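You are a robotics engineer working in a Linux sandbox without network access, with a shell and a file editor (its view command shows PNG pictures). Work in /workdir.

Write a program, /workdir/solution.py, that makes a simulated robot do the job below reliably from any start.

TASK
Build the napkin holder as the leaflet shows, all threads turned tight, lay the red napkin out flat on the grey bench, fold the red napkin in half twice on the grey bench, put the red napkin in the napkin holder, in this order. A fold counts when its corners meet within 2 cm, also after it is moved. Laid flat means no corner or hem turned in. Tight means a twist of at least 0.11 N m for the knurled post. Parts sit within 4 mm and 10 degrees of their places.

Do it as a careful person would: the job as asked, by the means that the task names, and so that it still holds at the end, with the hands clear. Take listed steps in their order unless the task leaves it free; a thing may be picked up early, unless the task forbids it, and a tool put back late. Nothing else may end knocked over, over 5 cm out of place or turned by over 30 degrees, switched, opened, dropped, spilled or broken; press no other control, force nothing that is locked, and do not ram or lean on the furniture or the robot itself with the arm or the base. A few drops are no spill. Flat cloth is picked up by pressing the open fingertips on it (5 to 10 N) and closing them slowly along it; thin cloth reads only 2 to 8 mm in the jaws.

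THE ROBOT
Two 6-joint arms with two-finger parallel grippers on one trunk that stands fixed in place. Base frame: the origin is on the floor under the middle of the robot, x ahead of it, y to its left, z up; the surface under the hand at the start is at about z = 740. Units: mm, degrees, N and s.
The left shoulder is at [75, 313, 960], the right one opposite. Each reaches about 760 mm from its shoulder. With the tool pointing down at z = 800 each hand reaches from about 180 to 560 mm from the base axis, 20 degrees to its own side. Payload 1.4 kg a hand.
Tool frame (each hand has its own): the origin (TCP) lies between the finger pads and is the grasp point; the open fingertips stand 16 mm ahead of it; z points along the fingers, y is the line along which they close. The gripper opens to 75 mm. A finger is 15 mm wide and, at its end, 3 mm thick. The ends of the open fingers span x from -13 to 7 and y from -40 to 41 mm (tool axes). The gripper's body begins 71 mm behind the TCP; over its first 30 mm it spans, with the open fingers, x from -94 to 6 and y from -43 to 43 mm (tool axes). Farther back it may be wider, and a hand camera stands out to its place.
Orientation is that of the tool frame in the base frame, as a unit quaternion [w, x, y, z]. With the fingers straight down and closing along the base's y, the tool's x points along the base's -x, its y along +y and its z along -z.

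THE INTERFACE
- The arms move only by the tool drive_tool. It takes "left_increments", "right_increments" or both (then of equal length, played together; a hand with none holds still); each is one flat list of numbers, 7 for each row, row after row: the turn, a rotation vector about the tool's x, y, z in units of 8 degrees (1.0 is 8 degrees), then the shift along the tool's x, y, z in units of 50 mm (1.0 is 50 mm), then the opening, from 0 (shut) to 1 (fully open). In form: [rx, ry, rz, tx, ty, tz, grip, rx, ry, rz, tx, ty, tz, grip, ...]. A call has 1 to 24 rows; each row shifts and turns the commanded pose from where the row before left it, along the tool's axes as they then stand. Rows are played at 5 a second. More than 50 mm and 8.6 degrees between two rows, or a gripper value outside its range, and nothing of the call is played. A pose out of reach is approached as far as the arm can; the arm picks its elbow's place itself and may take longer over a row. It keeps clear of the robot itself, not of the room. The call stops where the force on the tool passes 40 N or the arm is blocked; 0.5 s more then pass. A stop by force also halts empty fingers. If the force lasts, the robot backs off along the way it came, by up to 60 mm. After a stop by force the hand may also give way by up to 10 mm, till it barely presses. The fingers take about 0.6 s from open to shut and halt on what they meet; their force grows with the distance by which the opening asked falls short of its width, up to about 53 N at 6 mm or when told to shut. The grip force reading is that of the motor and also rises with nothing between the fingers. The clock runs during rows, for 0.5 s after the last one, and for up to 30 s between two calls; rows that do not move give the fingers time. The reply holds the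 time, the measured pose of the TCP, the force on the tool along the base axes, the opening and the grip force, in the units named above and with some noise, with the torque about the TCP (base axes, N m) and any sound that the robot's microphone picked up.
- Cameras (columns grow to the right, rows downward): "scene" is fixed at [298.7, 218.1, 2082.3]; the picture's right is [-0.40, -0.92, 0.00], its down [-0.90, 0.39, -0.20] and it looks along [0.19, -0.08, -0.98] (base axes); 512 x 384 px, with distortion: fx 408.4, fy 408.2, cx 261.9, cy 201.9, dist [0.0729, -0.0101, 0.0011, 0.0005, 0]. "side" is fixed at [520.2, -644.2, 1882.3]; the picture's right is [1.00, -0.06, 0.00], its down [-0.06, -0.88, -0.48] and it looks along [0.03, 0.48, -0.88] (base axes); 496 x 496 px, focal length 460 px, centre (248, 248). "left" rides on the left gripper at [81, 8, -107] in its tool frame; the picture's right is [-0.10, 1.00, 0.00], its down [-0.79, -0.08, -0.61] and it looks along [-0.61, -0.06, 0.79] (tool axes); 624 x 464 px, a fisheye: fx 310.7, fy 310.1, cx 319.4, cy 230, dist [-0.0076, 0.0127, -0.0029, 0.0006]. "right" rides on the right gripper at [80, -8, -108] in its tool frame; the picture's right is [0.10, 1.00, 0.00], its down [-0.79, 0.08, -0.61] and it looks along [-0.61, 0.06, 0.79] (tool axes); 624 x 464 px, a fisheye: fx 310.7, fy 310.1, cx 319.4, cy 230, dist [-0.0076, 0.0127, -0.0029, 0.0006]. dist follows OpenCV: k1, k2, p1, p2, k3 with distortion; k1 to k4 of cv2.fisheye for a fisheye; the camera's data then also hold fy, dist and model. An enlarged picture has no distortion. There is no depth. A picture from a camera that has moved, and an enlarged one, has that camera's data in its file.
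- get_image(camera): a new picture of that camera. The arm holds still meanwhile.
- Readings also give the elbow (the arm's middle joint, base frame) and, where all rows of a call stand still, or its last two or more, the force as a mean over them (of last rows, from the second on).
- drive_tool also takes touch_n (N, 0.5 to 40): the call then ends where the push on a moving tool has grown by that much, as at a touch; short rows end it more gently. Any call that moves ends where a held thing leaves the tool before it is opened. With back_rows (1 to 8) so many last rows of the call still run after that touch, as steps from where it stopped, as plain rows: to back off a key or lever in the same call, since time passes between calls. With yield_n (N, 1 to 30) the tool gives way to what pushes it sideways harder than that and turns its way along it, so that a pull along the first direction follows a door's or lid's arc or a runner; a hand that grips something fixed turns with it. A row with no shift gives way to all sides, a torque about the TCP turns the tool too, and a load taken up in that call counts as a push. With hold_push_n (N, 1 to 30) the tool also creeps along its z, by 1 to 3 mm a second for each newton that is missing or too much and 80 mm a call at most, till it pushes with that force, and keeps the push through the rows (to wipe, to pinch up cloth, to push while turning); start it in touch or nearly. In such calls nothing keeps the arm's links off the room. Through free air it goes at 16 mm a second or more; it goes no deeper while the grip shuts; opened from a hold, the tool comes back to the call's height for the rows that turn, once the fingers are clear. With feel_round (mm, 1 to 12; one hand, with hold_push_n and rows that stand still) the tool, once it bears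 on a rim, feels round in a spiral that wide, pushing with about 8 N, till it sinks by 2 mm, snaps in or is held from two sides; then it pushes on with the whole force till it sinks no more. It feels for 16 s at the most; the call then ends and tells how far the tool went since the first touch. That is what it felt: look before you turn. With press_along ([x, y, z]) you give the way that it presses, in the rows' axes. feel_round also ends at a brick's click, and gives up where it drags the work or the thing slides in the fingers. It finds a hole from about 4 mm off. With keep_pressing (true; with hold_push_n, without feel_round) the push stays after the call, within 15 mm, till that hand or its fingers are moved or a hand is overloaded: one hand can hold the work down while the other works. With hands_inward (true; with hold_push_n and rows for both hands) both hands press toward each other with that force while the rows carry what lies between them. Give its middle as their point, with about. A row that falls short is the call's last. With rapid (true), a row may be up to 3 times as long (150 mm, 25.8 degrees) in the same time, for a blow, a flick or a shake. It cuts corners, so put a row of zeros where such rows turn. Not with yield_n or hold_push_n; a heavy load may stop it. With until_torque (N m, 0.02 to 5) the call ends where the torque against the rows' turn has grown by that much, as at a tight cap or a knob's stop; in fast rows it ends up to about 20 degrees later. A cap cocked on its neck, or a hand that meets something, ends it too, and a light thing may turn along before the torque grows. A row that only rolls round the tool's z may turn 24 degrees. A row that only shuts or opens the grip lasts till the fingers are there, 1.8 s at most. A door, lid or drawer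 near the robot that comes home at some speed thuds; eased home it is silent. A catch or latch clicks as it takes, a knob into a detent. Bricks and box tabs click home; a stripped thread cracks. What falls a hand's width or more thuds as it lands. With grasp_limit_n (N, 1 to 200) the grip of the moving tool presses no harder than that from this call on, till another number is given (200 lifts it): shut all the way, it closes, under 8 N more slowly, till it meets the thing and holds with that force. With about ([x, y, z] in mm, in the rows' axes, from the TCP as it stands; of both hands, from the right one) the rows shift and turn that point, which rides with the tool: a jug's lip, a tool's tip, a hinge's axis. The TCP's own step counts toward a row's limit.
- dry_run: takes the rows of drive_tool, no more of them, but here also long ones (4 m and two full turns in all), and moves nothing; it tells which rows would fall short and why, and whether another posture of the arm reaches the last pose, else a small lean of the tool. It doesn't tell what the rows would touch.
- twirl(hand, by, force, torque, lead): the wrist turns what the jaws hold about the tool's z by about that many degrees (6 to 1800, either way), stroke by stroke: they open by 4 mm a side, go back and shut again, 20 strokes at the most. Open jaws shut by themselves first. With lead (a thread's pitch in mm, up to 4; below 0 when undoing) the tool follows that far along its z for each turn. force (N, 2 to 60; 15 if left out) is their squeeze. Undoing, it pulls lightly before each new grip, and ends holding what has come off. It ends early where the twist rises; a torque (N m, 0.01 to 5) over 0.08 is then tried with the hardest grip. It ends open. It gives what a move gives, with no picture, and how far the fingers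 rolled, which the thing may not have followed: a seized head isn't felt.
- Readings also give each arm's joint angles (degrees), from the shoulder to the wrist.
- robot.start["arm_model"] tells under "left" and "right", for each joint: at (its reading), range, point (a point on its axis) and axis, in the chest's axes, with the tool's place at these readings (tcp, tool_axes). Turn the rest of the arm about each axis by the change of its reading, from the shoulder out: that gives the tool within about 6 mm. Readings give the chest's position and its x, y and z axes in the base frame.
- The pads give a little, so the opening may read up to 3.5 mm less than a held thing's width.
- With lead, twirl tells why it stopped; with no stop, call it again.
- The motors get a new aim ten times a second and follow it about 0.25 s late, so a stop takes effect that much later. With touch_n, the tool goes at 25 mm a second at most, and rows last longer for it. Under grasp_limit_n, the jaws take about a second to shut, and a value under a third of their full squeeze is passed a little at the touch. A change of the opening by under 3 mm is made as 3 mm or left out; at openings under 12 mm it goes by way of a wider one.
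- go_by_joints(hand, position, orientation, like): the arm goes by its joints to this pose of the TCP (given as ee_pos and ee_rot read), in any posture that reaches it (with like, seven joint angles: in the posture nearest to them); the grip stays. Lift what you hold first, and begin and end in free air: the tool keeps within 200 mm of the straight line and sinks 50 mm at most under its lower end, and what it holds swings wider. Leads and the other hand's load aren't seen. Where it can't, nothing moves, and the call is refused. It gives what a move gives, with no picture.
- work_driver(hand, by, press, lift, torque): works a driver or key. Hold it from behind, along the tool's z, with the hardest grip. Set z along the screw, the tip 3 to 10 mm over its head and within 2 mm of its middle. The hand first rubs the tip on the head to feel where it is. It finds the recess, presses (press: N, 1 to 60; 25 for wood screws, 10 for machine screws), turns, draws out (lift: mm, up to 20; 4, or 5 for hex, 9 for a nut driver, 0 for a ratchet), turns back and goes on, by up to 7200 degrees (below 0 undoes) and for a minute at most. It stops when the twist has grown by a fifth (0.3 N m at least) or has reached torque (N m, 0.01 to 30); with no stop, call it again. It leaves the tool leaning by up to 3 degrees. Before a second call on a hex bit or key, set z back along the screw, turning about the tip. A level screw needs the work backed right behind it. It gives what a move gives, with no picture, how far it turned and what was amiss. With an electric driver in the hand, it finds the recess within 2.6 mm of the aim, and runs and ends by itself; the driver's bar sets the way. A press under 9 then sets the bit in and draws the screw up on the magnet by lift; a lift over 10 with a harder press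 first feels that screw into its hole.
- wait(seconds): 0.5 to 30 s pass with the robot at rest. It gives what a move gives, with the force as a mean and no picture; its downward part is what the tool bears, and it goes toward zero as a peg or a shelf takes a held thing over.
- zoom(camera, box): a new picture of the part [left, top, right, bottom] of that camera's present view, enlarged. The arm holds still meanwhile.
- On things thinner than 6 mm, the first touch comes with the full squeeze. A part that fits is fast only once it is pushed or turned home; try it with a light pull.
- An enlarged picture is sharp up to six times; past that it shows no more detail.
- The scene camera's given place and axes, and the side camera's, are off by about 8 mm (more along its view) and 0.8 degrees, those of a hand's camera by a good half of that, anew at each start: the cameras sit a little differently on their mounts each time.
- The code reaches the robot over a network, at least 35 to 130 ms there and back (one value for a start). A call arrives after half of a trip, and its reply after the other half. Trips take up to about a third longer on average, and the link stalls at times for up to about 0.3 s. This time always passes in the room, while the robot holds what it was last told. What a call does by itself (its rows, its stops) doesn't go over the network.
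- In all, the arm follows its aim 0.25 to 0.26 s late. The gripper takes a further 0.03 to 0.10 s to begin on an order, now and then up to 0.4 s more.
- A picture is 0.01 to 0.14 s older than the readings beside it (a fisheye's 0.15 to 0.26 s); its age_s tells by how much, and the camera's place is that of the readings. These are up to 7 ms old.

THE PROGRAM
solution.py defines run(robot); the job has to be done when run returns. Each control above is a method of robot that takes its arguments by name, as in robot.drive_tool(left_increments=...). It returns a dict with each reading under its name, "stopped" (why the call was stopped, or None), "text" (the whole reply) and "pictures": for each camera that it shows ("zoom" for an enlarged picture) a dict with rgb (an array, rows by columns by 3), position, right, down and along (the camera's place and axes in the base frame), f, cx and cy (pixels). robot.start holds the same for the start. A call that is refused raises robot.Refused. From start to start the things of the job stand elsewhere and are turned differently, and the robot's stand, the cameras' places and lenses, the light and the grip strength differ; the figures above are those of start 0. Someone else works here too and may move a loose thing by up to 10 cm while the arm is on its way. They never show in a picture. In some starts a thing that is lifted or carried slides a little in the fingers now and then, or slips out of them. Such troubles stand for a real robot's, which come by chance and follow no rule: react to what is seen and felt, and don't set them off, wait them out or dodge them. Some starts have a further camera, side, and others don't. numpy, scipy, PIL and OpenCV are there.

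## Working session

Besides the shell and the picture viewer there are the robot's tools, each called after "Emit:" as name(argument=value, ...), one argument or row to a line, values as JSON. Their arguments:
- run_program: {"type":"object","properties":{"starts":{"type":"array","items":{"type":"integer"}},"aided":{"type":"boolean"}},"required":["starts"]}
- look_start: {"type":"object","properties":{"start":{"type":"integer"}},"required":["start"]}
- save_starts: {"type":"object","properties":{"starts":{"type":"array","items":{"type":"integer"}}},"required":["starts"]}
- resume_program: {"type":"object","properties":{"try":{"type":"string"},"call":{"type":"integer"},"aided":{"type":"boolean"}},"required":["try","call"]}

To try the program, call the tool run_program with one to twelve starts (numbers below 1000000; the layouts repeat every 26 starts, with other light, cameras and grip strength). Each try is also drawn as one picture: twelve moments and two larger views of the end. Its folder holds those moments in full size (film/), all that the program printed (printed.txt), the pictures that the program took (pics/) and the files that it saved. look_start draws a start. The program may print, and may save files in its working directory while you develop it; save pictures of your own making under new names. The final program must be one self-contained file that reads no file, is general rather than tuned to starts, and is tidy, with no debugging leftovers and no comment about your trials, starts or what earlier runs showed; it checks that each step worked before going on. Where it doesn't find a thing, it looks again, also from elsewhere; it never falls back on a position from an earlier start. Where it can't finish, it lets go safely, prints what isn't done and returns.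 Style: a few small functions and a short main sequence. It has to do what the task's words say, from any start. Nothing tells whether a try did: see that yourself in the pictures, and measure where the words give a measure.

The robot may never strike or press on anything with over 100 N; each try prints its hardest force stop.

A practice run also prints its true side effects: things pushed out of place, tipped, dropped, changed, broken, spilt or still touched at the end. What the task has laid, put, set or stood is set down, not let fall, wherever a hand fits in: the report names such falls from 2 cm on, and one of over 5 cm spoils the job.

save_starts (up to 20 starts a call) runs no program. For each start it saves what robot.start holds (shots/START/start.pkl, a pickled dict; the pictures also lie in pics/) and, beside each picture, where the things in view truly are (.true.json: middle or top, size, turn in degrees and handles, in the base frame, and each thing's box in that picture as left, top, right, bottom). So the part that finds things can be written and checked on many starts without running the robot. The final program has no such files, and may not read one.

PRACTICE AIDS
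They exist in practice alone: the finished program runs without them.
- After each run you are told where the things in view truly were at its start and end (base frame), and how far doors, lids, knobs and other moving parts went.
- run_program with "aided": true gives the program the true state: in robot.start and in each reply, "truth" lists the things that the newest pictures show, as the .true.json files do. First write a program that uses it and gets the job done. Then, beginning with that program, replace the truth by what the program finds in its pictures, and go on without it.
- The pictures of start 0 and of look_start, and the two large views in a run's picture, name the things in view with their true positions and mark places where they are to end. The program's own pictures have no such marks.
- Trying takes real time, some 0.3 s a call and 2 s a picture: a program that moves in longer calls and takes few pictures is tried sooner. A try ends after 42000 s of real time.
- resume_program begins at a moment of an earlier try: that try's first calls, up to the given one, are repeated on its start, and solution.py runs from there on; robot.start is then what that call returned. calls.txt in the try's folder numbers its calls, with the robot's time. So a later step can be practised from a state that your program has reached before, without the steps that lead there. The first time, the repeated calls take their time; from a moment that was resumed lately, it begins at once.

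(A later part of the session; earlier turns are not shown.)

```bash
cd /workdir && cat src/i_napkin.py
```

```text
# ---------------------------------------------------------------- spreading and folding the napkin

def tip_pinches(cloth, tip, inward, neat):
    """The ways to pinch at a tip of the outline, for a ridge that has the cloth on its inward side."""
    pinches = []
    if tip.true > 0.4:
        hem, side = sorted(tip.ways, key=lambda way: way @ inward)
        skew = wrap(heading(side) - heading(inward))
        pinches += [Pinch(tip.place + SIDE_INSET * hem + HEM_INSET * side, turn(Z, by)[:2, :2] @ side, abs(by) / 2, skew) for by in (0, 12, -12)]
    spots = tip.place + box(range(-50, 51, 3), range(-50, 51, 3), (0,))[:, :2]
    for by in () if neat else (0, 30, -30, 60, -60, 90):
        closing = turn(Z, by)[:2, :2] @ inward
        depth = np.minimum(*(cloth.read(cloth.depth, spots + s * PINCH_OPENING / 2 * closing) for s in (1, -1)))
        misses = norm(spots - tip.place) + 50 * np.maximum(0, 10 - depth)
        pinches.append(Pinch(spots[misses.argmin()], closing, abs(by) / 8 + misses.min() / 4, exact=False))
    return sorted(pinches, key=lambda pinch: pinch.cost)


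def hem_points(cloth, corner):
    """Places on the hems that run straight from a true corner, as far as the cloth lies flat there; given as tips."""
    for way, inward in (corner.ways, corner.ways[::-1]):
        place = corner.place + 50 * way
        for gone in range(75, 351, 25):
            last, place = place, cloth.edge(place + 25 * way, -inward)
            if norm(place - last) > 26.5 or cloth.squareness(norm(cloth.plan.points[..., :2] - last - 25 * inward) < 45, way) < 0.4:
                break
            way = unit(way + unit(place - last))
            inward = square_to(way) * np.sign(square_to(way) @ inward)
            if gone >= 125:
                yield Tip(place, np.array([-way, inward]), 90, 0.41, 0.2)


def holds(room, cloth, loose):
    """Pairs of tips by which to lift the napkin, with their promise of being neighbouring corners: likely ones, with the cloth to one side of them,
    on the `loose` side, which hung lowest, and wide apart, though not by the whole length of a napkin that lies like a rope."""
    on_hems = [(tip, point) for tip in cloth.tips if tip.true > 0.4 for point in hem_points(cloth, tip)]
    for a, b in [*itertools.combinations(cloth.tips, 2), *on_hems]:
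        span, across = norm(b.place - a.place), square_to(unit(b.place - a.place))
        if 120 < span < NAPKIN + 25:
            bulk, beyond = (cloth.centre - a.place) @ across, max(cloth.read(cloth.depth, np.linspace(a.place, b.place, 20)))
            far, width = max(cloth.outline @ loose) - min(a.place @ loose, b.place @ loose), span - 1.5 * max(0, span - 100 - 600 * cloth.share)
            yield 150 * (a.likely + b.likely) + 0.7 * (width - beyond) + 0.4 * abs(bulk) - far / 4 + 10 * room.whims(()), a, b, across * np.sign(bulk)


def away(room):
    """Where a rough pull ends."""
    return free_place(room, (280, NAPKIN + 50), heading(room.bench[:, 0]) + 180, (400, 30)) @ shift(-140)


def plan_unfolding(room, cloth):
    """Lift a folded napkin by the far corners of its top layer, with pinches too shallow for the layers below."""
    outward, aside = cloth.side(X[:2])[0], cloth.side(Y[:2])[0]
    pinches = [[Pinch(cloth.corner(outward + way) - 36 * outward - 20 * way, -outward, opening=36, press=10)] for way in (aside, -aside)]
    drape = Drape(room, pinches, -outward, away(room), ROUGH_PULL, NAPKIN + 5).plan()
    return drape if drape.grips else None


def plan_spread(room, cloth, lays, loose):
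    """The most promising lift. Held by two true corners, the napkin is pulled toward the robot and should come to lie flat; if it nearly does
    after so many `lays`, that is done again. Else it is pulled away, which leaves the corners that hung lowest near at hand."""
    yaw, depth = heading(room.bench[:, 0]), NAPKIN - HEM_INSET - PINCH_OPENING / 2
    toward = free_place(room, (NAPKIN, NAPKIN), yaw, (410, 20)) @ shift(NAPKIN / 2 - depth)
    far, best = away(room), (-np.inf, None)
    for promise, a, b, inward in sorted(holds(room, cloth, loose), key=lambda hold: -hold[0])[:40]:
        fit = lays < 2 and cloth.share > 0.8 and norm(b.place - a.place) > NAPKIN - 20 if lays else min(a.true, b.true) > 0.42
        for neat in (True, False)[not (fit and inward[0] > 0):]:
            if promise + 100 * neat - 15 > best[0]:
                pinches = [tip_pinches(cloth, tip, inward, neat and tip.true > 0.4) for tip in (a, b)]
                way = (inward, toward, HEM_PULL) if neat else (-inward * np.sign(inward[0]), far, ROUGH_PULL)
                drape = Drape(room, pinches, *way, NAPKIN + 5).plan()
                print("   hold", a.place.round(), b.place.round(), round(a.true, 2), round(b.true, 2), round(promise), round(heading(inward)), neat, drape.cost)
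                best = max(best, (promise + 100 * neat - drape.cost, drape), key=lambda choice: choice[0])
    for tip in sorted(cloth.tips, key=lambda tip: tip.angle - 100 * tip.true + 10 * room.whims(())):
        for hand in room.rig.hands if best[1] is None else ():
            drape = Drape(room, [tip_pinches(cloth, tip, unit(cloth.centre - tip.place), False)], -X[:2], far, ROUGH_PULL).plan(hand)
            best = max(best, (-drape.cost, drape), key=lambda choice: choice[0])
    require(best[1], "no part of the napkin is within reach")
    return best[1]


def plan_smoothing(room, cloth, hem_first):
    """Pull two corners of a nearly flat napkin apart: the near ones if their hem is slack, or the ends of a diagonal that falls short."""
    frame = cloth.rectangle()[0]
    corners = np.array([cloth.corner(frame[:2, :2] @ signs) for signs in ((1, 1), (-1, -1), (1, -1), (-1, 1))])
    a, b = corners[corners[:, 0].argsort()[:2]]
    slides = []
    if hem_first and 300 < norm(b - a) and (cloth.bow(a, b) > 9 or norm(b - a) < NAPKIN - 14):
        inward = square_to(unit(b - a)) * np.sign(square_to(b - a)[0])
        spots = np.array([cloth.edge(spot, -inward) + 10 * inward for spot in (a + 22 * unit(b - a), b - 22 * unit(b - a))])
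        slides.append(Slide(room, spots, widest=NAPKIN - 30))
    for a, b in sorted(corners.reshape(2, 2, 2), key=lambda ends: norm(ends[1] - ends[0])):
        if 440 < norm(b - a) < DIAGONAL - 8:
            slides.append(Slide(room, np.array([a, b]) + np.outer((22, -22), unit(b - a)), widest=DIAGONAL - 40))
    return next((slide for slide in slides if slide.plan().grips), None)


def is_flat(cloth, leeway=0.0):
    """Whether the napkin lies flat with no corner or hem turned in."""
    corners = np.array([tip.place for tip in cloth.tips if tip.true > 0.2 * 0.5 ** leeway])
    return len(corners) == 4 and cloth.share > 0.95 - leeway / 300 and all(
        norm(b - a) > NAPKIN - 19 - leeway / 2 and cloth.bow(a, b) < 12 + leeway for a, b in zip(corners, np.roll(corners, 1, 0)))


def middle_pinches(cloth, across, insets, aside=0.0):
    """Pinches just inside the edges that lie in a direction and against it, on the napkin's middle line or `aside` farther from the robot."""
    across, middle, half = cloth.side(across)
    along, steps, pinches, stripes = square_to(across) * np.sign(square_to(across)[0]), np.arange(-225, 226), [], []
    for outward, inset in zip((across, -across), insets):
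        edge = middle + half * outward
        covered = cloth.read(cloth.mask, strip(edge, along, steps, np.arange(15, 45, 3)[:, None] * -outward)).mean(1)
        place = cloth.edge(edge + along * (covered @ steps / covered.sum() + aside), outward) - inset * outward
        pinches.append(place)
        stripes.append(stripe_wave(cloth.read(cloth.red, strip(place, along, steps[150:300], np.arange(8, 24, 2)[:, None] * -outward)), steps[150:300]))
    askew = wave_shift(stripes[0] / stripes[1]) / 2
    return [Pinch(place + by * along, along, even=True, tilt=0.0) for place, by in zip(pinches, (askew, -askew))]


def fold_drape(room, pinches, places, stretch):
    """Lift the napkin by its middle line, so that the halves hang side by side, and pull them out together near one of the places."""
    span = norm(pinches[0].place - pinches[1].place)
    for wanted in places:
        middle = free_place(room, (NAPKIN / 2, span + 55), heading(room.bench[:, 0]), wanted)
        drape = Drape(room, [[pinch] for pinch in pinches], middle[:2, 0], middle @ shift(PINCH_OPENING / 2 - NAPKIN / 4), FOLD_PULL, span + stretch).plan()
        if drape.grips:
            break
    return drape


def plan_first_fold(room, cloth):
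    expect(cloth.share > 0.9, "the napkin does not lie flat")
    return fold_drape(room, middle_pinches(cloth, Y[:2], (SIDE_INSET, SIDE_INSET)), ((390, 10), (450, 10)), 8)


def plan_tweak(room, cloth, opened, asides=(80, -80), inset=28, opening=34, drift=0.8, press=9, to=4):
    opened, middle, half = cloth.side(opened)
    pinches = [Pinch(cloth.edge(middle - half * opened + aside * square_to(opened), -opened) + inset * opened, opened, opening=opening, press=press, tilt=0.5, drift=drift)
               for aside in asides]
    return min((Tweak(room, pinches, to).plan(hand) for hand in (room.rig.hands if len(asides) == 1 else [None])), key=lambda tweak: tweak.cost)


def second_drape(room, brim, closed, stretch=0):
    pinches = brim._replace(opening=48, tilt=-0.6, brim=True, leans=(20, 27)), closed._replace(opening=48, tilt=-0.6)
    return fold_drape(room, pinches, ((400, 110), (390, 10), (450, 10)), stretch)


def plan_turn(room, cloth, opened):
    """Turn the once folded napkin on the bench, so that both hands reach the middle of its long edges. `opened` points to its open edge."""
    check_first_fold(cloth, opened)
    opened, middle, _ = cloth.side(opened)
    start, best = flat_pose(*middle, heading(opened), CLOTH_Z), (np.inf, None)
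    x, y = np.clip((65, 85) + 15 * room.whims(2), (20, 55), (70, 130))
    rim = carry(start, box((-NAPKIN / 4, NAPKIN / 4), np.linspace(-NAPKIN / 2, NAPKIN / 2, 9), (0,)))
    for by, aside in itertools.product((-100, -112, 100, 112), (5, 35)):
        end = free_place(room, (NAPKIN / 2, NAPKIN), heading(-room.bench[:, 0]) + by, (400, aside), 45)
        fold = second_drape(room, *(Pinch(carry(end, (x, 0, 0))[:2], end[:2, 1]) for x in (NAPKIN / 4 - 6, 10 - NAPKIN / 4)))
        if fold.cost + 6 < best[0]:
            slide = Slide(room, carry(start, np.outer((1, -1), (np.sign(by) * x, y, 0)))[:, :2], end @ inv(start)).plan()
            brush = max(0, -min(bench_room(room, carry(stop @ inv(slide.start), rim), 80).min() for stop in slide.stops))
            print("   turn", by, at(end), slide.cost, fold.cost, brush)
            best = min(best, (slide.cost / 2 + fold.cost + brush + 2 * room.whims(()), slide), key=lambda choice: choice[0])
    require(best[1], "the folded napkin cannot be turned")
    return best[1]


def plan_second_fold(room, cloth, opened, inset=6, stretch=0):
    check_first_fold(cloth, opened)
    return second_drape(room, *middle_pinches(cloth, opened, (inset, 14)), stretch)


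def check_first_fold(cloth, opened):
    expect(np.all(np.abs(cloth.rectangle()[1] - (NAPKIN / 2 + 5, NAPKIN)) < 14), "the first fold is not even")


def check_second_fold(cloth, inward, opened):
    expect(np.all(np.abs(cloth.rectangle()[1] - NAPKIN / 2 - 4) < 12), "the second fold is not even")


def crease_pinches(cloth, inward, opened):
    """At both ends of the second fold, from which the napkin lies `inward`."""
    (inward, middle, length), (opened, _, half), pinches = cloth.side(inward), cloth.side(opened), []
    for outward, inset in ((opened, 9), (-opened, 16)):
        corner = middle - length * inward + half * outward
        crease, edge = cloth.edge(corner - 25 * outward, -inward), cloth.edge(corner + 30 * inward, outward)
        pinches.append(Pinch(crease + ((edge - crease) @ outward - inset) * outward, -inward, opening=30, press=3))
    return pinches


def plan_relay(room, cloth, inward, opened, pull=STOW_PULL):
    """Lift a folded napkin by its last fold, and pull it out afresh on the bench."""
    pinches = crease_pinches(cloth, inward, opened)
    for wanted in ((400, 60), (450, 10), (420, -100)):
        middle = free_place(room, (NAPKIN / 2, norm(pinches[0].place - pinches[1].place) + 55), heading(room.bench[:, 0]), wanted)
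        scoop = Scoop(room, [[pinch] for pinch in pinches], -pinches[0].closing, middle @ shift(12 - NAPKIN / 4), pull).plan()
        if scoop.grips:
            break
    return scoop


def stow_scoop(room, pinches):
    """Lift the folded napkin by its second fold, and pull it out in the holder."""
    best = (np.inf, None)
    for yaw, by, back in itertools.product((0, 90, 180, 270), (0, 8, -8), (72, 62)):
        end = room.holder @ turn(Z, yaw + by) @ shift(-back, 0, HOLDER_TOP + 2)
        if end[0, 0] > 0.6:
            scoop = Scoop(room, [[pinch] for pinch in pinches], -pinches[0].closing, end, STOW_PULL).plan()
            best = min(best, (scoop.cost + abs(by) / 2 - back, scoop), key=lambda choice: choice[0])
    return best[1]


def central(room, holder):
    """From 0 to 3, how well both hands can lay the napkin in the holder at this pose."""
    x, y, yaw = *at(holder)[:2], (heading(holder[:3, 0]) + 62) % 90 - 45
    return np.clip(min(43 - abs(x - 468), y + 255 - 8 * room.mishaps, 2 * (25 - abs(yaw))) // 8 + 10, 0, 12) / 4


def plan_stow(room, cloth, inward, opened):
    """Where the hands do not both reach into the holder, that is first drawn nearer."""
    check_second_fold(cloth, inward, opened)
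    pinches = crease_pinches(cloth, inward, opened)
    scoop = stow_scoop(room, pinches)
    if not scoop:
        move_holder(room, cloth, central)
        scoop = stow_scoop(room, pinches)
    require(scoop, "the hands cannot bring the napkin to the holder")
    return scoop


def move_holder(room, cloth, rating):
    """Drag the holder, keeping it clear of the napkin."""
    frame, size = cloth.rectangle()
    room.heap = [Block(frame, (*size / 2, 0), 30)]
    try:
        drag_holder(room, rating)
    finally:
        room.heap = []


# ---------------------------------------------------------------- the job

def let_go_and_look(room):
    """After a mishap with the napkin: leave it, and see where the holder and the board stand."""
    let_go(room.rig, dict.fromkeys(room.rig.hands, PINCH_OPENING), 30)
    relocate_boards(room)


def make(room, what, plan, *ways):
    """Look at the napkin, plan a move, make it and return it; after a mishap, begin again with the look."""
    def step():
        cloth = find_napkin(room)
        move = plan(room, cloth, *ways)
        move.play(cloth)
        return move
    return persist(room, what, step, lambda: let_go_and_look(room), 4)


def look(room):
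    return persist(room, "find the napkin", lambda: find_napkin(room), lambda: let_go_and_look(room), 3)


def spread(room, folded):
    """Lift the napkin and pull it out, and smooth what is nearly flat, till it lies flat where it can be folded. Returns how it lies."""
    moves = ""  # so far: r for a rough pull, h for a pull by a hem, s for a smoothing, d for a drag of the holder

    def step():
        nonlocal moves
        cloth = find_napkin(room)
        flat = is_flat(cloth, np.clip(2 * moves.count("h") - 2, 0, 6))
        if flat and plan_first_fold(room, cloth).grips:
            return cloth
        on_holder = within(np.pad(cloth.outline, [(0, 0), (0, 1)]), room.holder, HOLDER_HALF).any()
        if lane(room, room.holder) < LANE - 40 and not on_holder and moves.count("d") < 2:
            moves += "d"
            return move_holder(room, cloth, roomy)
        lays, smoothings = moves.rpartition("r")[2].count("h"), len(moves) - len(moves.rstrip("s"))
        nearly = (lays or cloth.share > 0.9) and not flat and cloth.share > (0.7, 0.7, 0.88, 0.93, 2)[smoothings]
        slide = nearly and plan_smoothing(room, cloth, smoothings in (0, 3))
        move = slide or folded and not moves and plan_unfolding(room, cloth) or plan_spread(room, cloth, lays, -X[:2])
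        moves += "s" if slide else "h" if move.pull is HEM_PULL else "r"
        move.play(cloth)
        room.mishaps //= 2
    return persist(room, "lay the napkin out flat", step, lambda: let_go_and_look(room), 12)


def bare_brim(room, opened, flat_margin):
    """Tweak the once folded napkin till its lower hem sticks out far enough to be pinched alone."""
    for tweaks in itertools.count():
        brim = wave_shift(look(room).margin(opened) / flat_margin)
        print("   brim", round(brim, 1))
        if brim > 7 - tweaks / 2:
            return
        expect(tweaks < 4, "the lower hem stays covered")
        make(room, "bare the lower hem", plan_tweak, opened)


def fold_and_stow(room, flat):
    """Each move is planned from a look that checks the move before."""
    fold = make(room, "fold the napkin", plan_first_fold)
    opened = fold.end[:2, 0]
    bare_brim(room, opened, flat.margin(fold.start[:2, 0]))
    opened = make(room, "turn the napkin", plan_turn, opened).turned(opened)
    fold = make(room, "fold the napkin again", plan_second_fold, opened)
    scoop = make(room, "put the napkin in the holder", plan_stow, fold.end[:2, 0], fold.turned(opened))
    cloth = look(room)
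    check_second_fold(cloth, scoop.end[:2, 0], scoop.turned(fold.turned(opened)))
    expect(within(np.pad(cloth.outline, [(0, 0), (0, 1)]), room.holder, HOLDER_HALF).all(), "the napkin hangs out of the holder")


def serve_napkin(room, rounds=6):
    """A napkin that has come to lie badly is spread and folded afresh."""
    room.heap = []
    for attempt in range(rounds):
        try:
            return fold_and_stow(room, spread(room, attempt > 0))
        except Failed as failure:
            print(f"Beginning again with the napkin: {failure}.")
    raise Failed("the napkin is not lying folded in the holder")


def clear_hands(room):
    """Set down what the hands still hold, and move them out of the way."""
    for hand in room.rig.hands:
        with contextlib.suppress(Failed):
            if hand.part:
                put_down(room, hand)
        with contextlib.suppress(Failed):
            park(room, hand)


def run(robot):
    room, left = Room(robot), "building the holder, and laying out, folding and stowing the napkin"
    try:
        survey(room)
        build_holder(room)
        left = "laying out, folding and stowing the napkin"
        serve_napkin(room)
        print("Done: the folded napkin lies in the finished holder.")
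    except (Failed, robot.Refused) as failure:
        print(f"Not done: {left} ({failure}).")
    clear_hands(room)
```

```bash
cd /workdir && cat src/h_handling.py
```

```text
# ---------------------------------------------------------------- carrying the napkin
# Pinches hold the ends of a ridge. A ridge's pose has y along the ridge and x toward the cloth that trails.

PINCH_OPENING = 42.0
HEM_INSET, SIDE_INSET = 7.0 + PINCH_OPENING / 2, 11.0  # from the hems to the middle of a pinch, along and across its closing way
PLEAT, JAM = 1.1, 4.5  # closer jaws hold no pleat, and wider ones have jammed on a pleat with a flat top
LEANS = np.arange(0, 101, 2.5)

# Where a ridge goes as the hanging cloth is pulled out: back and up from its last place, and the fingers' lean toward the cloth.
# It waits at the hang, goes through the swing at a stop per row, and slowly through the touchdown. Then the jaws open by `parting`.
# `rise` gives the shares of the way to the hang that are gone at half height, at full height, and later.
Pull = collections.namedtuple("Pull", "hang swing touchdown parting rise", defaults=[(0.2, 0.4, 0.7)])
HEM_PULL = Pull([(359, 355, 40), (359, 335, 40)], [(231, 297, 36), (124, 202, 25), (39, 91, 12)], [(-10, 44, 7), (-20, 29, 5), (-10, 10, 3), (0, 2, 0)], 55)
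ROUGH_PULL = Pull([(290, 372, 0), (290, 352, 0)], [(175, 325, 0), (80, 240, -5), (22, 130, -12), (5, 50, -15)], [(0, 13, -15)], 55)
FOLD_PULL = Pull([(245, 208, 22), (245, 188, 22)], [(165, 168, 22), (100, 100, 24), (58, 46, 27)], [(28, 17, 30), (0, 10, 30)], 18)
STOW_PULL = Pull([(174, 228, 18), (176, 196, 18), (203, 190, 18)], [(130, 165, 18), (70, 100, 18), (34, 46, 20)], [(12, 17, 20), (0, 8, 20)], 18, (0.05, 0.15, 0.6))


def within_reach(hand, tools, most=14.0, slack=5.0):
    """The tool poses, leaning outward about the fingertips as far as the reach needs, by `most` from one to the next."""
    tips = tools[:, :3, 3] + tools[:, :3, :3] @ FINGERTIPS
    axes = unit(np.cross((tips - shoulder(hand.side)) * [1, 1, 0], Z))

    def leant(leans):
        turns = Rotation.from_rotvec((axes * leans[..., None]).reshape(-1, 3), degrees=True).as_matrix()
        out = np.tile(tools, (len(leans), 1, 1, 1))
        out[..., :3, :3] = turns.reshape(len(leans), -1, 3, 3) @ tools[:, :3, :3]
        out[..., :3, 3] = tips - out[..., :3, :3] @ FINGERTIPS
        return out

    room = hand.slack(leant(LEANS[:, None]))
    need = LEANS[np.argmax(room >= np.minimum(slack, room.max(0)), 0)]
    order = np.arange(len(need))
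    return leant((need - most * np.abs(order[:, None] - order)).max(1)[None])[0], need


def sweep(rig, stops, step=30.0, **options):
    """Move hands together through poses, given as equally long lists."""
    paths = {hand: [] for hand in stops}
    last = {hand: hand.aim for hand in stops}
    for goals in zip(*stops.values()):
        count = max(len(hand.line(goal, step, last[hand])) for hand, goal in zip(stops, goals))
        for hand, goal in zip(stops, goals):
            paths[hand] += [(blend(last[hand], goal, (i + 1) / count), hand.opening) for i in range(count)]
            last[hand] = goal
    return rig.drive(paths, **options)


def bench_room(room, points, overhang=0.0):
    """How far points of the bench top are from its edges and from the things on it."""
    edges = (BENCH_SIZE / 2 + overhang - np.abs(carry(inv(room.bench), points)[..., :2])).min(-1)
    things = room.clutter + [Block(room.holder, (HOLDER_HALF, HOLDER_HALF, 99)), Block(room.board, (*BOARD_HALF, 99))]
    return np.min([edges] + [block.distance(points) for block in things], 0)


def free_place(room, size, yaw, wanted, overhang=0.0):
    """A place for a rectangle of cloth, clear of other things and near a wanted point."""
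    spots = carry(turn(Z, yaw), box(*(np.linspace(-s / 2, s / 2, 11) for s in size), (0,)))
    middles = box(np.arange(300, 620, 10), np.arange(-200, 240, 10), (CLOTH_Z,))
    margins = bench_room(room, middles[:, None] + spots, overhang).min(1)
    scores = np.minimum(margins, 18 + margins / 10) - norm((middles[:, :2] - wanted) * [0.15, 0.05])
    return flat_pose(*middles[scores.argmax(), :2], yaw, CLOTH_Z)


# `skew` is that of the cloth there, to the ridge. An exact pinch is aimed by the hand's camera, and an even one has to draw in both sides alike.
# `tilt` lowers the finger that stands ahead on the closing way. At a brim the fingers lean outward with their straight sides to the cloth,
# so as to take nothing but the lower layer's hem.
Pinch = collections.namedtuple("Pinch", "place closing cost skew exact even opening press tilt drift brim leans",
                               defaults=(0.0, 0.0, True, False, PINCH_OPENING, 12.0, 1.5, 0.0, False, (0, 10, 20, 27, 38)))


class Carry:
    """A way for the hands to take the napkin by a ridge and bring that through `stops`. `pinches` gives the choices for each of its ends."""

    roll = 0.0  # the fingers' lean toward the cloth as they take it

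    def __init__(self, room, pinches, inward, widest=0.0):
        self.room, self.grips, self.cost = room, {}, np.inf
        places = np.array([choices[0].place for choices in pinches])
        if len(places) == 2:
            inward = square_to(places[1] - places[0]) * np.sign(square_to(places[1] - places[0]) @ inward)
        self.start = flat_pose(*places.mean(0), heading(inward), level(room, places.mean(0)))
        self.span = self.width = norm(places[-1] - places[0])
        self.widest = max(widest, self.span) * (len(places) - 1)
        self.pinches = {np.sign(square_to(inward) @ (choices[0].place - places.mean(0))): choices for choices in pinches}
        self.shifts = dict.fromkeys(room.rig.hands, 0.0)

    def tools(self, hand, sign, pinch, grip, span):
        righting = swivel(Z, -pinch.skew * np.clip(np.arange(len(self.stops) - 1) / 2, 0, 1))
        tools, leans = within_reach(hand, moved(self.stops[1:] @ shift(y=sign * span / 2) @ righting @ grip, self.shifts[hand]))
        return np.r_[[self.start @ shift(y=sign * self.span / 2) @ turn(Y, -self.roll) @ grip], tools], leans

    def ways(self, hand, sign, most=9):
        """The cheapest ways in which a hand can carry one end: (cost, tool poses, pinch, grip)."""
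        found, outward = [], sign * self.start[:3, 1]
        options = [(pinch.cost + (lean / 13) ** 2, pinch, flat_pose(*pinch.place, heading(pinch.closing), level(self.room, pinch.place) + abs(lean) / 10)
                    @ turn(X, lean) @ turn(Z, yaw) @ DOWN @ pose(-FINGERTIPS))
                   for pinch in self.pinches[sign] for lean in {*pinch.leans, *np.negative(pinch.leans)} for yaw in (90, -90)]
        options = [(cost + max(0, 280 - self.span) * max(0, 0.45 + outward @ tool[:3, 2]) / 4 * abs(sign), pinch, tool)
                   for cost, pinch, tool in options if not pinch.brim or (outward @ tool[:3, [0, 2]]).max() < 0]
        for cost, pinch, tool in sorted(options, key=lambda option: option[0]):
            if len(found) < most and hand.slack(tool) > 2.5:
                grip = inv(self.start @ shift(y=sign * self.span / 2)) @ tool
                tools, leans = (np.concatenate(part) for part in zip(*[self.tools(hand, sign, pinch, grip, span) for span in {self.span, self.widest}]))
                margin = hand.slack(tools).min()
                if margin > 1:
                    margin = min(margin, self.room.clearance(hand, moved(tools, (8 + self.roll / 3) * Z), pinch.opening, other=False)[0],
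                                 self.room.clearance(hand, moved(tools[1:], 8 * Z), self.parting, other=False).min(),
                                 trunk_gap(hand, hand.pushing(tools[0], -pinch.press * Z, FINGERTIPS), hand_balls(pinch.opening)) + 11)
                if margin > 1:
                    found.append((cost + leans.max() / 6 + leans[-1] / 4 + 2 * max(0, 5 - margin), tools, pinch, grip))
        return found

    def plan(self, hand=None):
        """Choose the grips, for both hands or for the given one; the cost stays infinite where there are none."""
        hands = [hand] if hand else self.room.rig.hands
        signs = [0] if hand else [hand.side * np.sign(self.stops[:, 1, 1].sum()) for hand in hands]
        for ways in sorted(itertools.product(*map(self.ways, hands, signs)), key=lambda ways: sum(way[0] for way in ways)):
            cost = sum(way[0] for way in ways)
            if cost < self.cost and len(ways) == 2:
                gap = min(arms_apart(dict(zip(hands, tools))) for tools in zip(ways[0][1], ways[1][1]))
                cost += np.inf if gap < 6 else max(0, 20 - gap) / 3
            if cost < self.cost:
                self.cost, self.grips = cost, {hand: (sign, *way[2:]) for hand, sign, way in zip(hands, signs, ways)}
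        return self

    def turned(self, way):
        """Where a direction of the napkin points after the move."""
        return turn(Z, heading(self.stops[-1, :3, 1]) - heading(self.start[:3, 1]))[:2, :2] @ way

    def paths(self, first, last=None):
        return {hand: self.tools(hand, *grip, self.width)[0][first:last] for hand, grip in self.grips.items()}

    def approach(self, cloth, openings):
        """Bring the hands over their places, and see that the napkin still lies there."""
        require(self.grips, "the hands cannot reach the napkin")
        for hand, path in self.paths(0, 1).items():
            travel(self.room, hand, moved(backed(path[0], 25), 25 * Z), openings[hand])
        require(lies_still(self.room, cloth), "the napkin has been moved")


class Drape(Carry):
    """Pinch the napkin, lift it till it hangs, and pull it out on the bench. As the jaws open, the trailing finger stands still."""

    def __init__(self, room, pinches, inward, end, pull, widest=0.0):
        super().__init__(room, pinches, inward, widest)
        self.end, self.pull, self.parting = end, pull, pull.parting
        back, height, lean = pull.hang[0]
        lift = [blend(self.start, end @ shift(back), share) @ shift(z=z) @ turn(Y, -share * lean)
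                for share, z in zip((0, 0, *pull.rise, 1), (0, 50, 0.55 * height, *[height + 25] * 3))]
        lay = [end @ shift(x, 0, z) @ turn(Y, -lean) for x, z, lean in pull.hang + pull.swing + pull.touchdown]
        self.stops = np.array(lift + lay + [lay[-1] @ shift(-pull.parting / 2, 0, z) for z in (0, 50)])

    def held(self):
        return all(hand.width > PLEAT for hand in self.grips)

    def take(self, cloth):
        """Returns by how much the hands' own cameras corrected their places, or nothing if a hand has no hold."""
        return take_pleats(self.room.rig, cloth, {hand: (path[0], self.grips[hand][1]) for hand, path in self.paths(0, 1).items()})

    def through(self, first, last, step):
        """Go through stops; where the robot halts on the way, go on from the next one."""
        hand = next(iter(self.grips))
        for _ in range(3):
            if not sweep(self.room.rig, self.paths(first, last), step):
                break
            path = self.paths(first, last)[hand]
            first += min(len(path) - 1, norm(path[:, :3, 3] - at(hand.pose)).argmin() + 1)

    def play(self, cloth):
        rig, (swing, landing) = self.room.rig, 6 + np.cumsum((len(self.pull.hang), len(self.pull.swing)))
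        self.approach(cloth, {hand: grip[1].opening for hand, grip in self.grips.items()})
        shifts = self.take(cloth)
        require(shifts, "a pinch did not take")
        self.shifts = shifts
        self.through(1, 6, 40)
        if self.widest > self.span and self.held():
            self.stretch()
        self.through(6, 7, 30)
        rig.update(rig.robot.wait(seconds=1.0))
        watch_hang(self)
        self.through(7, swing, 15)
        for hand in self.grips:
            hand.catch_up()
        rig.drive({hand: [(tool, 0) for tool in path] for hand, path in self.paths(swing, landing).items()}, rapid=True)
        self.through(landing, -2, 14)
        print("   down", [hand.width for hand in self.grips])
        watch_down(self)
        self.leave()

    def stretch(self):
        """Move the hands apart till the soft arms begin to lag, as the cloth between them comes taut."""
        left, right = self.room.rig.hands
        lags = [norm(at(left.aim) - at(right.aim)) - norm(at(left.pose) - at(right.pose))]
        while self.width < self.widest and self.held() and lags[-1] < min(lags) + 7:
            self.width = min(self.width + 12, self.widest)
            sweep(self.room.rig, self.paths(5, 6))
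            lags.append(norm(at(left.aim) - at(right.aim)) - norm(at(left.pose) - at(right.pose)))
        self.width -= max(0, lags[-1] - min(lags) - 5)

    def leave(self):
        rig, paths, shares = self.room.rig, self.paths(-3), np.linspace(0, 1, 2 + self.parting // 15)[1:]
        opening = {hand: [(blend(*path[:2], share), share * self.parting) for share in shares] for hand, path in paths.items()}
        rising = {hand: [(blend(*path[1:], share), self.parting) for share in (0, 0.4, 1)] for hand, path in paths.items()}
        if rig.drive({hand: opening[hand] + rising[hand] for hand in paths}):
            rig.drive({hand: rising[hand][:1] * 3 + rising[hand] for hand in paths})
        rig.drive({hand: [(path[-1], max(self.parting, PINCH_OPENING))] * 2 for hand, path in paths.items()})


class Tweak(Drape):
    """Pinch the upper layer of the folded napkin beside the crease, and draw it back a little over the lower one."""

    def __init__(self, room, pinches, to):
        Carry.__init__(self, room, [[pinch] for pinch in pinches], pinches[0].closing)
        self.parting = 30
        self.stops = np.array([self.start @ shift(x, 0, z) for x, z in ((0, 0), (to, 6), (to - self.parting / 2, 4), (to - self.parting / 2, 50))])

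    def play(self, cloth):
        self.approach(cloth, {hand: grip[1].opening for hand, grip in self.grips.items()})
        self.shifts = self.take(cloth)
        require(self.shifts, "a pinch did not take")
        self.through(1, 2, 10)
        self.room.rig.settle({hand: path[0] for hand, path in self.paths(1, 2).items()}, 2.0, 1)
        watch_pinch(self.room.rig, 'pulled')
        self.leave()


class Scoop(Drape):
    """Take a folded napkin by its last fold: the lower finger skims the bench and gets under the fold as the jaws shut."""

    roll = 28.0
    bite = ((-8, 30), (-2, 26), (4, 20), (8, 14), (10, 0), (10, 0), (10, 0))  # the lower fingertip's way from the fold, and the opening

    def take(self, cloth):
        rig, paths, shifts = self.room.rig, self.paths(0, 1), dict.fromkeys(self.grips, np.zeros(3))

        def tool(hand, ahead, opening, rise):
            return moved(paths[hand][0], self.start[:3, :3] @ (ahead * X + turn(Y, -self.roll)[:3, 0] * max(opening, 3) / 2 + rise * Z) + shifts[hand])

        hovers = lambda: {hand: tool(hand, *self.bite[0], 10) for hand in paths}
        sweep(rig, {hand: [hover] for hand, hover in hovers().items()}, 20)
        rig.settle(hovers(), 2.0, 1)
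        shifts = {hand: seen_shift(hand, cloth, self.grips[hand][1].place, shifts[hand]) for hand in paths}
        rig.settle(hovers(), 1.3, 3)
        lags = {hand: at(hand.aim) - at(hover) for hand, hover in hovers().items()}
        rig.drive({hand: [(hand.pushing(moved(tool(hand, *self.bite[0], rise), lags[hand]), -force * Z, FINGERTIPS), hand.opening)
                          for rise, force in ((6, 0), (3, 0), (1, 1), (0, 3), (0, 4))] for hand in paths})
        watch_pinch(rig, 'before')
        floors = {hand: np.clip((carry(hand.pose, FINGERTIPS) - carry(tool(hand, *self.bite[0], 0), FINGERTIPS))[2], -4, 9) for hand in paths}
        print("   floors", [(carry(hand.pose, FINGERTIPS) - carry(tool(hand, *self.bite[0], 0), FINGERTIPS), hand.force.round()) for hand in paths])
        push = 2 * self.start[:3, 0] - 4 * Z
        rows = {hand: [(hand.pushing(moved(tool(hand, *step, floors[hand]), lags[hand]), push, FINGERTIPS), step[1]) for step in self.bite] for hand in paths}
        stop = rig.drive(rows)
        if stop:
            rig.drive({hand: rows[hand][-4:] for hand in paths})
        wait_for_squeeze(rig, paths)
        print("   scooped", stop and stop[:60], [hand.width for hand in paths], [(carry(hand.pose, FINGERTIPS) - carry(tool(hand, *self.bite[-1], floors[hand]), FINGERTIPS), hand.force.round()) for hand in paths])
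        watch_pinch(rig, 'shut')
        self.shifts, bites = shifts, {hand: [moved(hand.pose, 4 * Z)] for hand in paths}
        if self.held():
            self.through(1, 2, 25)
        if not self.held():
            sweep(rig, bites, 15)
        return shifts if self.held() else {}


class Slide(Carry):
    """Press a fingertip of each hand on the napkin at two spots, and move these on the bench: both by a motion, or apart till they are `widest`."""

    parting = 0

    def __init__(self, room, spots, motion=np.eye(4), widest=0.0):
        along = unit(spots[1] - spots[0])
        pinches = [[Pinch(spot, turn(Z, by)[:2, :2] @ along, opening=0, press=6) for by in range(0, 180, 30)] for spot in spots]
        super().__init__(room, pinches, square_to(along), widest)
        shares = np.linspace(0, 1, 2 + int(apart(self.start, motion @ self.start)[1] / 5))
        self.stops = np.array([blend(self.start, motion @ self.start, share) for share in shares])

    def play(self, cloth):
        rig, paths = self.room.rig, self.paths(0)
        self.approach(cloth, dict.fromkeys(paths, 0))
        for width in np.arange(self.widest, self.span, -8)[::-1]:
            self.width = width
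            paths = {hand: [*paths[hand], *path] for hand, path in self.paths(-1).items()}
        sweep(rig, {hand: [moved(path[0], 6 * Z)] for hand, path in paths.items()}, 20)
        rig.settle({hand: moved(path[0], 6 * Z) for hand, path in paths.items()}, 2.0, 1)

        def pressed(hand, index, by, share=1.0):
            return hand.pushing(moved(paths[hand][index], by), -share * self.grips[hand][1].press * Z, FINGERTIPS), 0

        steps = [(0, 3 * Z, 0), (0, 0, 0), (0, 0, 0.3), (0, 0, 0.7), *((i, 0) for i in range(len(paths[rig.left])))]
        if not rig.drive({hand: [pressed(hand, *step) for step in steps] for hand in paths}):
            lags = {hand: np.clip(carry(path[-1], FINGERTIPS) - carry(hand.pose, FINGERTIPS), -18, 18) * [1, 1, 0] for hand, path in paths.items()}
            print("   lags", [lag.round() for lag in lags.values()])
            rig.drive({hand: [pressed(hand, -1, share * lag) for share in (0.5, 1)] for hand, lag in lags.items()})
        sweep(rig, {hand: [moved(hand.pose, rise * Z) for rise in (0, 10, 50)] for hand in paths}, 20)


def watch_hang(drape):
    pass


def watch_down(drape):
    pass


def take_pleats(rig, cloth, targets):
    """Pinch, and pinch anew where the jaws are empty, jammed, or off the middle that they are to hold; returns the corrections of all hands, or of none."""
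    shifts, tilts = dict.fromkeys(targets, np.zeros(3)), {hand: pinch.tilt for hand, (_, pinch) in targets.items()}
    for other_tilt in (3.0, 0.0, 1.5, 1.5):
        pinches = {hand: pinch for hand, (_, pinch) in targets.items()}
        tools = {hand: moved(tool @ pose(FINGERTIPS) @ turn(X, tilts[hand] * np.sign(tool[:2, 1] @ pinch.closing)) @ pose(-FINGERTIPS), 8 * Z)
                 for hand, (tool, pinch) in targets.items()}
        sweep(rig, {hand: [moved(tool, shifts[hand])] for hand, tool in tools.items()}, 20)
        rig.settle({hand: moved(tool, shifts[hand]) for hand, tool in tools.items()}, 2.0, 1)
        shifts.update({hand: seen_shift(hand, cloth, pinch.place, shifts[hand]) for hand, pinch in pinches.items() if pinch.exact})
        for hand, tool in tools.items():
            shifts[hand] = next((share * shifts[hand] for share in (1, 0.7, 0.4) if hand.slack(moved(tool, share * shifts[hand])) > 0), 0 * Z)
        rig.settle({hand: moved(tool, shifts[hand]) for hand, tool in tools.items()}, 1.3, 3)
        watch_pinch(rig, 'before')
        press_and_close(rig, pinches)
        watch_pinch(rig, 'shut')
        for hand, pinch in pinches.items():
            miss = off_middle(hand, cloth, pinch) if pinch.even else 0.0
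            print("   pinched", hand.name, "tilt", round(tilts[hand], 1), "width", hand.width, *["miss", round(miss, 1)] * pinch.even)
            tilts[hand] = tilts[hand] - np.clip(miss / 7, -1.3, 1.3) if pinch.even else other_tilt
            if hand.width > PLEAT and (not pinch.even or abs(miss) < 7.5 and hand.width < JAM):
                del targets[hand]
        if not targets:
            return shifts
        if all(pinch.even for pinch in pinches.values()):
            press_and_open(rig, {hand: pinches[hand] for hand in targets})
        else:
            let_go(rig, {hand: pinches[hand].opening for hand in targets}, 6)
    return {}


def watch_pinch(rig, name):
    pass


def press_through(rig, rests, pinches, steps):
    """Press the fingertips on the cloth by shares of the full press and at openings, with a jiggle that keeps the joints from sticking."""
    return rig.drive({hand: [(hand.pushing(drifted(rests[hand], pinch, width), -share * pinch.press * Z, FINGERTIPS) @ shift(0.6 * (i % 2)), width)
                             for i, (share, width) in enumerate(steps(hand))] for hand, pinch in pinches.items()})


def drifted(tool, pinch, width):
    return moved(tool, np.r_[pinch.closing, 0] * pinch.drift * (pinch.opening - width) / 2)


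def press_and_close(rig, pinches):
    rests = {hand: moved(hand.aim, -9 * Z) for hand in pinches}
    press_through(rig, rests, pinches, lambda hand: [(share, hand.opening) for share in (0, 0.3, 0.6, 1, 1)])
    if press_through(rig, rests, pinches, lambda hand: [(1, width) for width in (*np.arange(hand.opening, 11, -5)[1:], 0, 0)]):
        press_through(rig, rests, pinches, lambda hand: [(1, hand.width)] * 2 + [(1, 0)] * 3)
    sweep(rig, {hand: [drifted(rest, pinches[hand], 0)] for hand, rest in rests.items()}, 15)
    wait_for_squeeze(rig, pinches)


def press_and_open(rig, pinches):
    """Undo pinches, so that the cloth lies flat again."""
    rests = {hand: hand.aim for hand in pinches}
    press_through(rig, rests, pinches, lambda hand: [(0.5, width) for width in (0, 0, *np.linspace(12, pinches[hand].opening, 7), pinches[hand].opening)])
    sweep(rig, {hand: [rest, moved(rest, 8 * Z)] for hand, rest in rests.items()}, 15)


def wait_for_squeeze(rig, hands):
    for _ in range(8):
        if any(hand.squeeze < 25 and hand.width > PLEAT for hand in hands):
            rig.update(rig.robot.wait(seconds=0.7))


def let_go(rig, openings, height):
    rig.drive({hand: [(backed(hand.aim, by), width) for by, width in ((6, hand.opening), (6, opening), (6, opening), (height, opening))]
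               for hand, opening in openings.items()})
```

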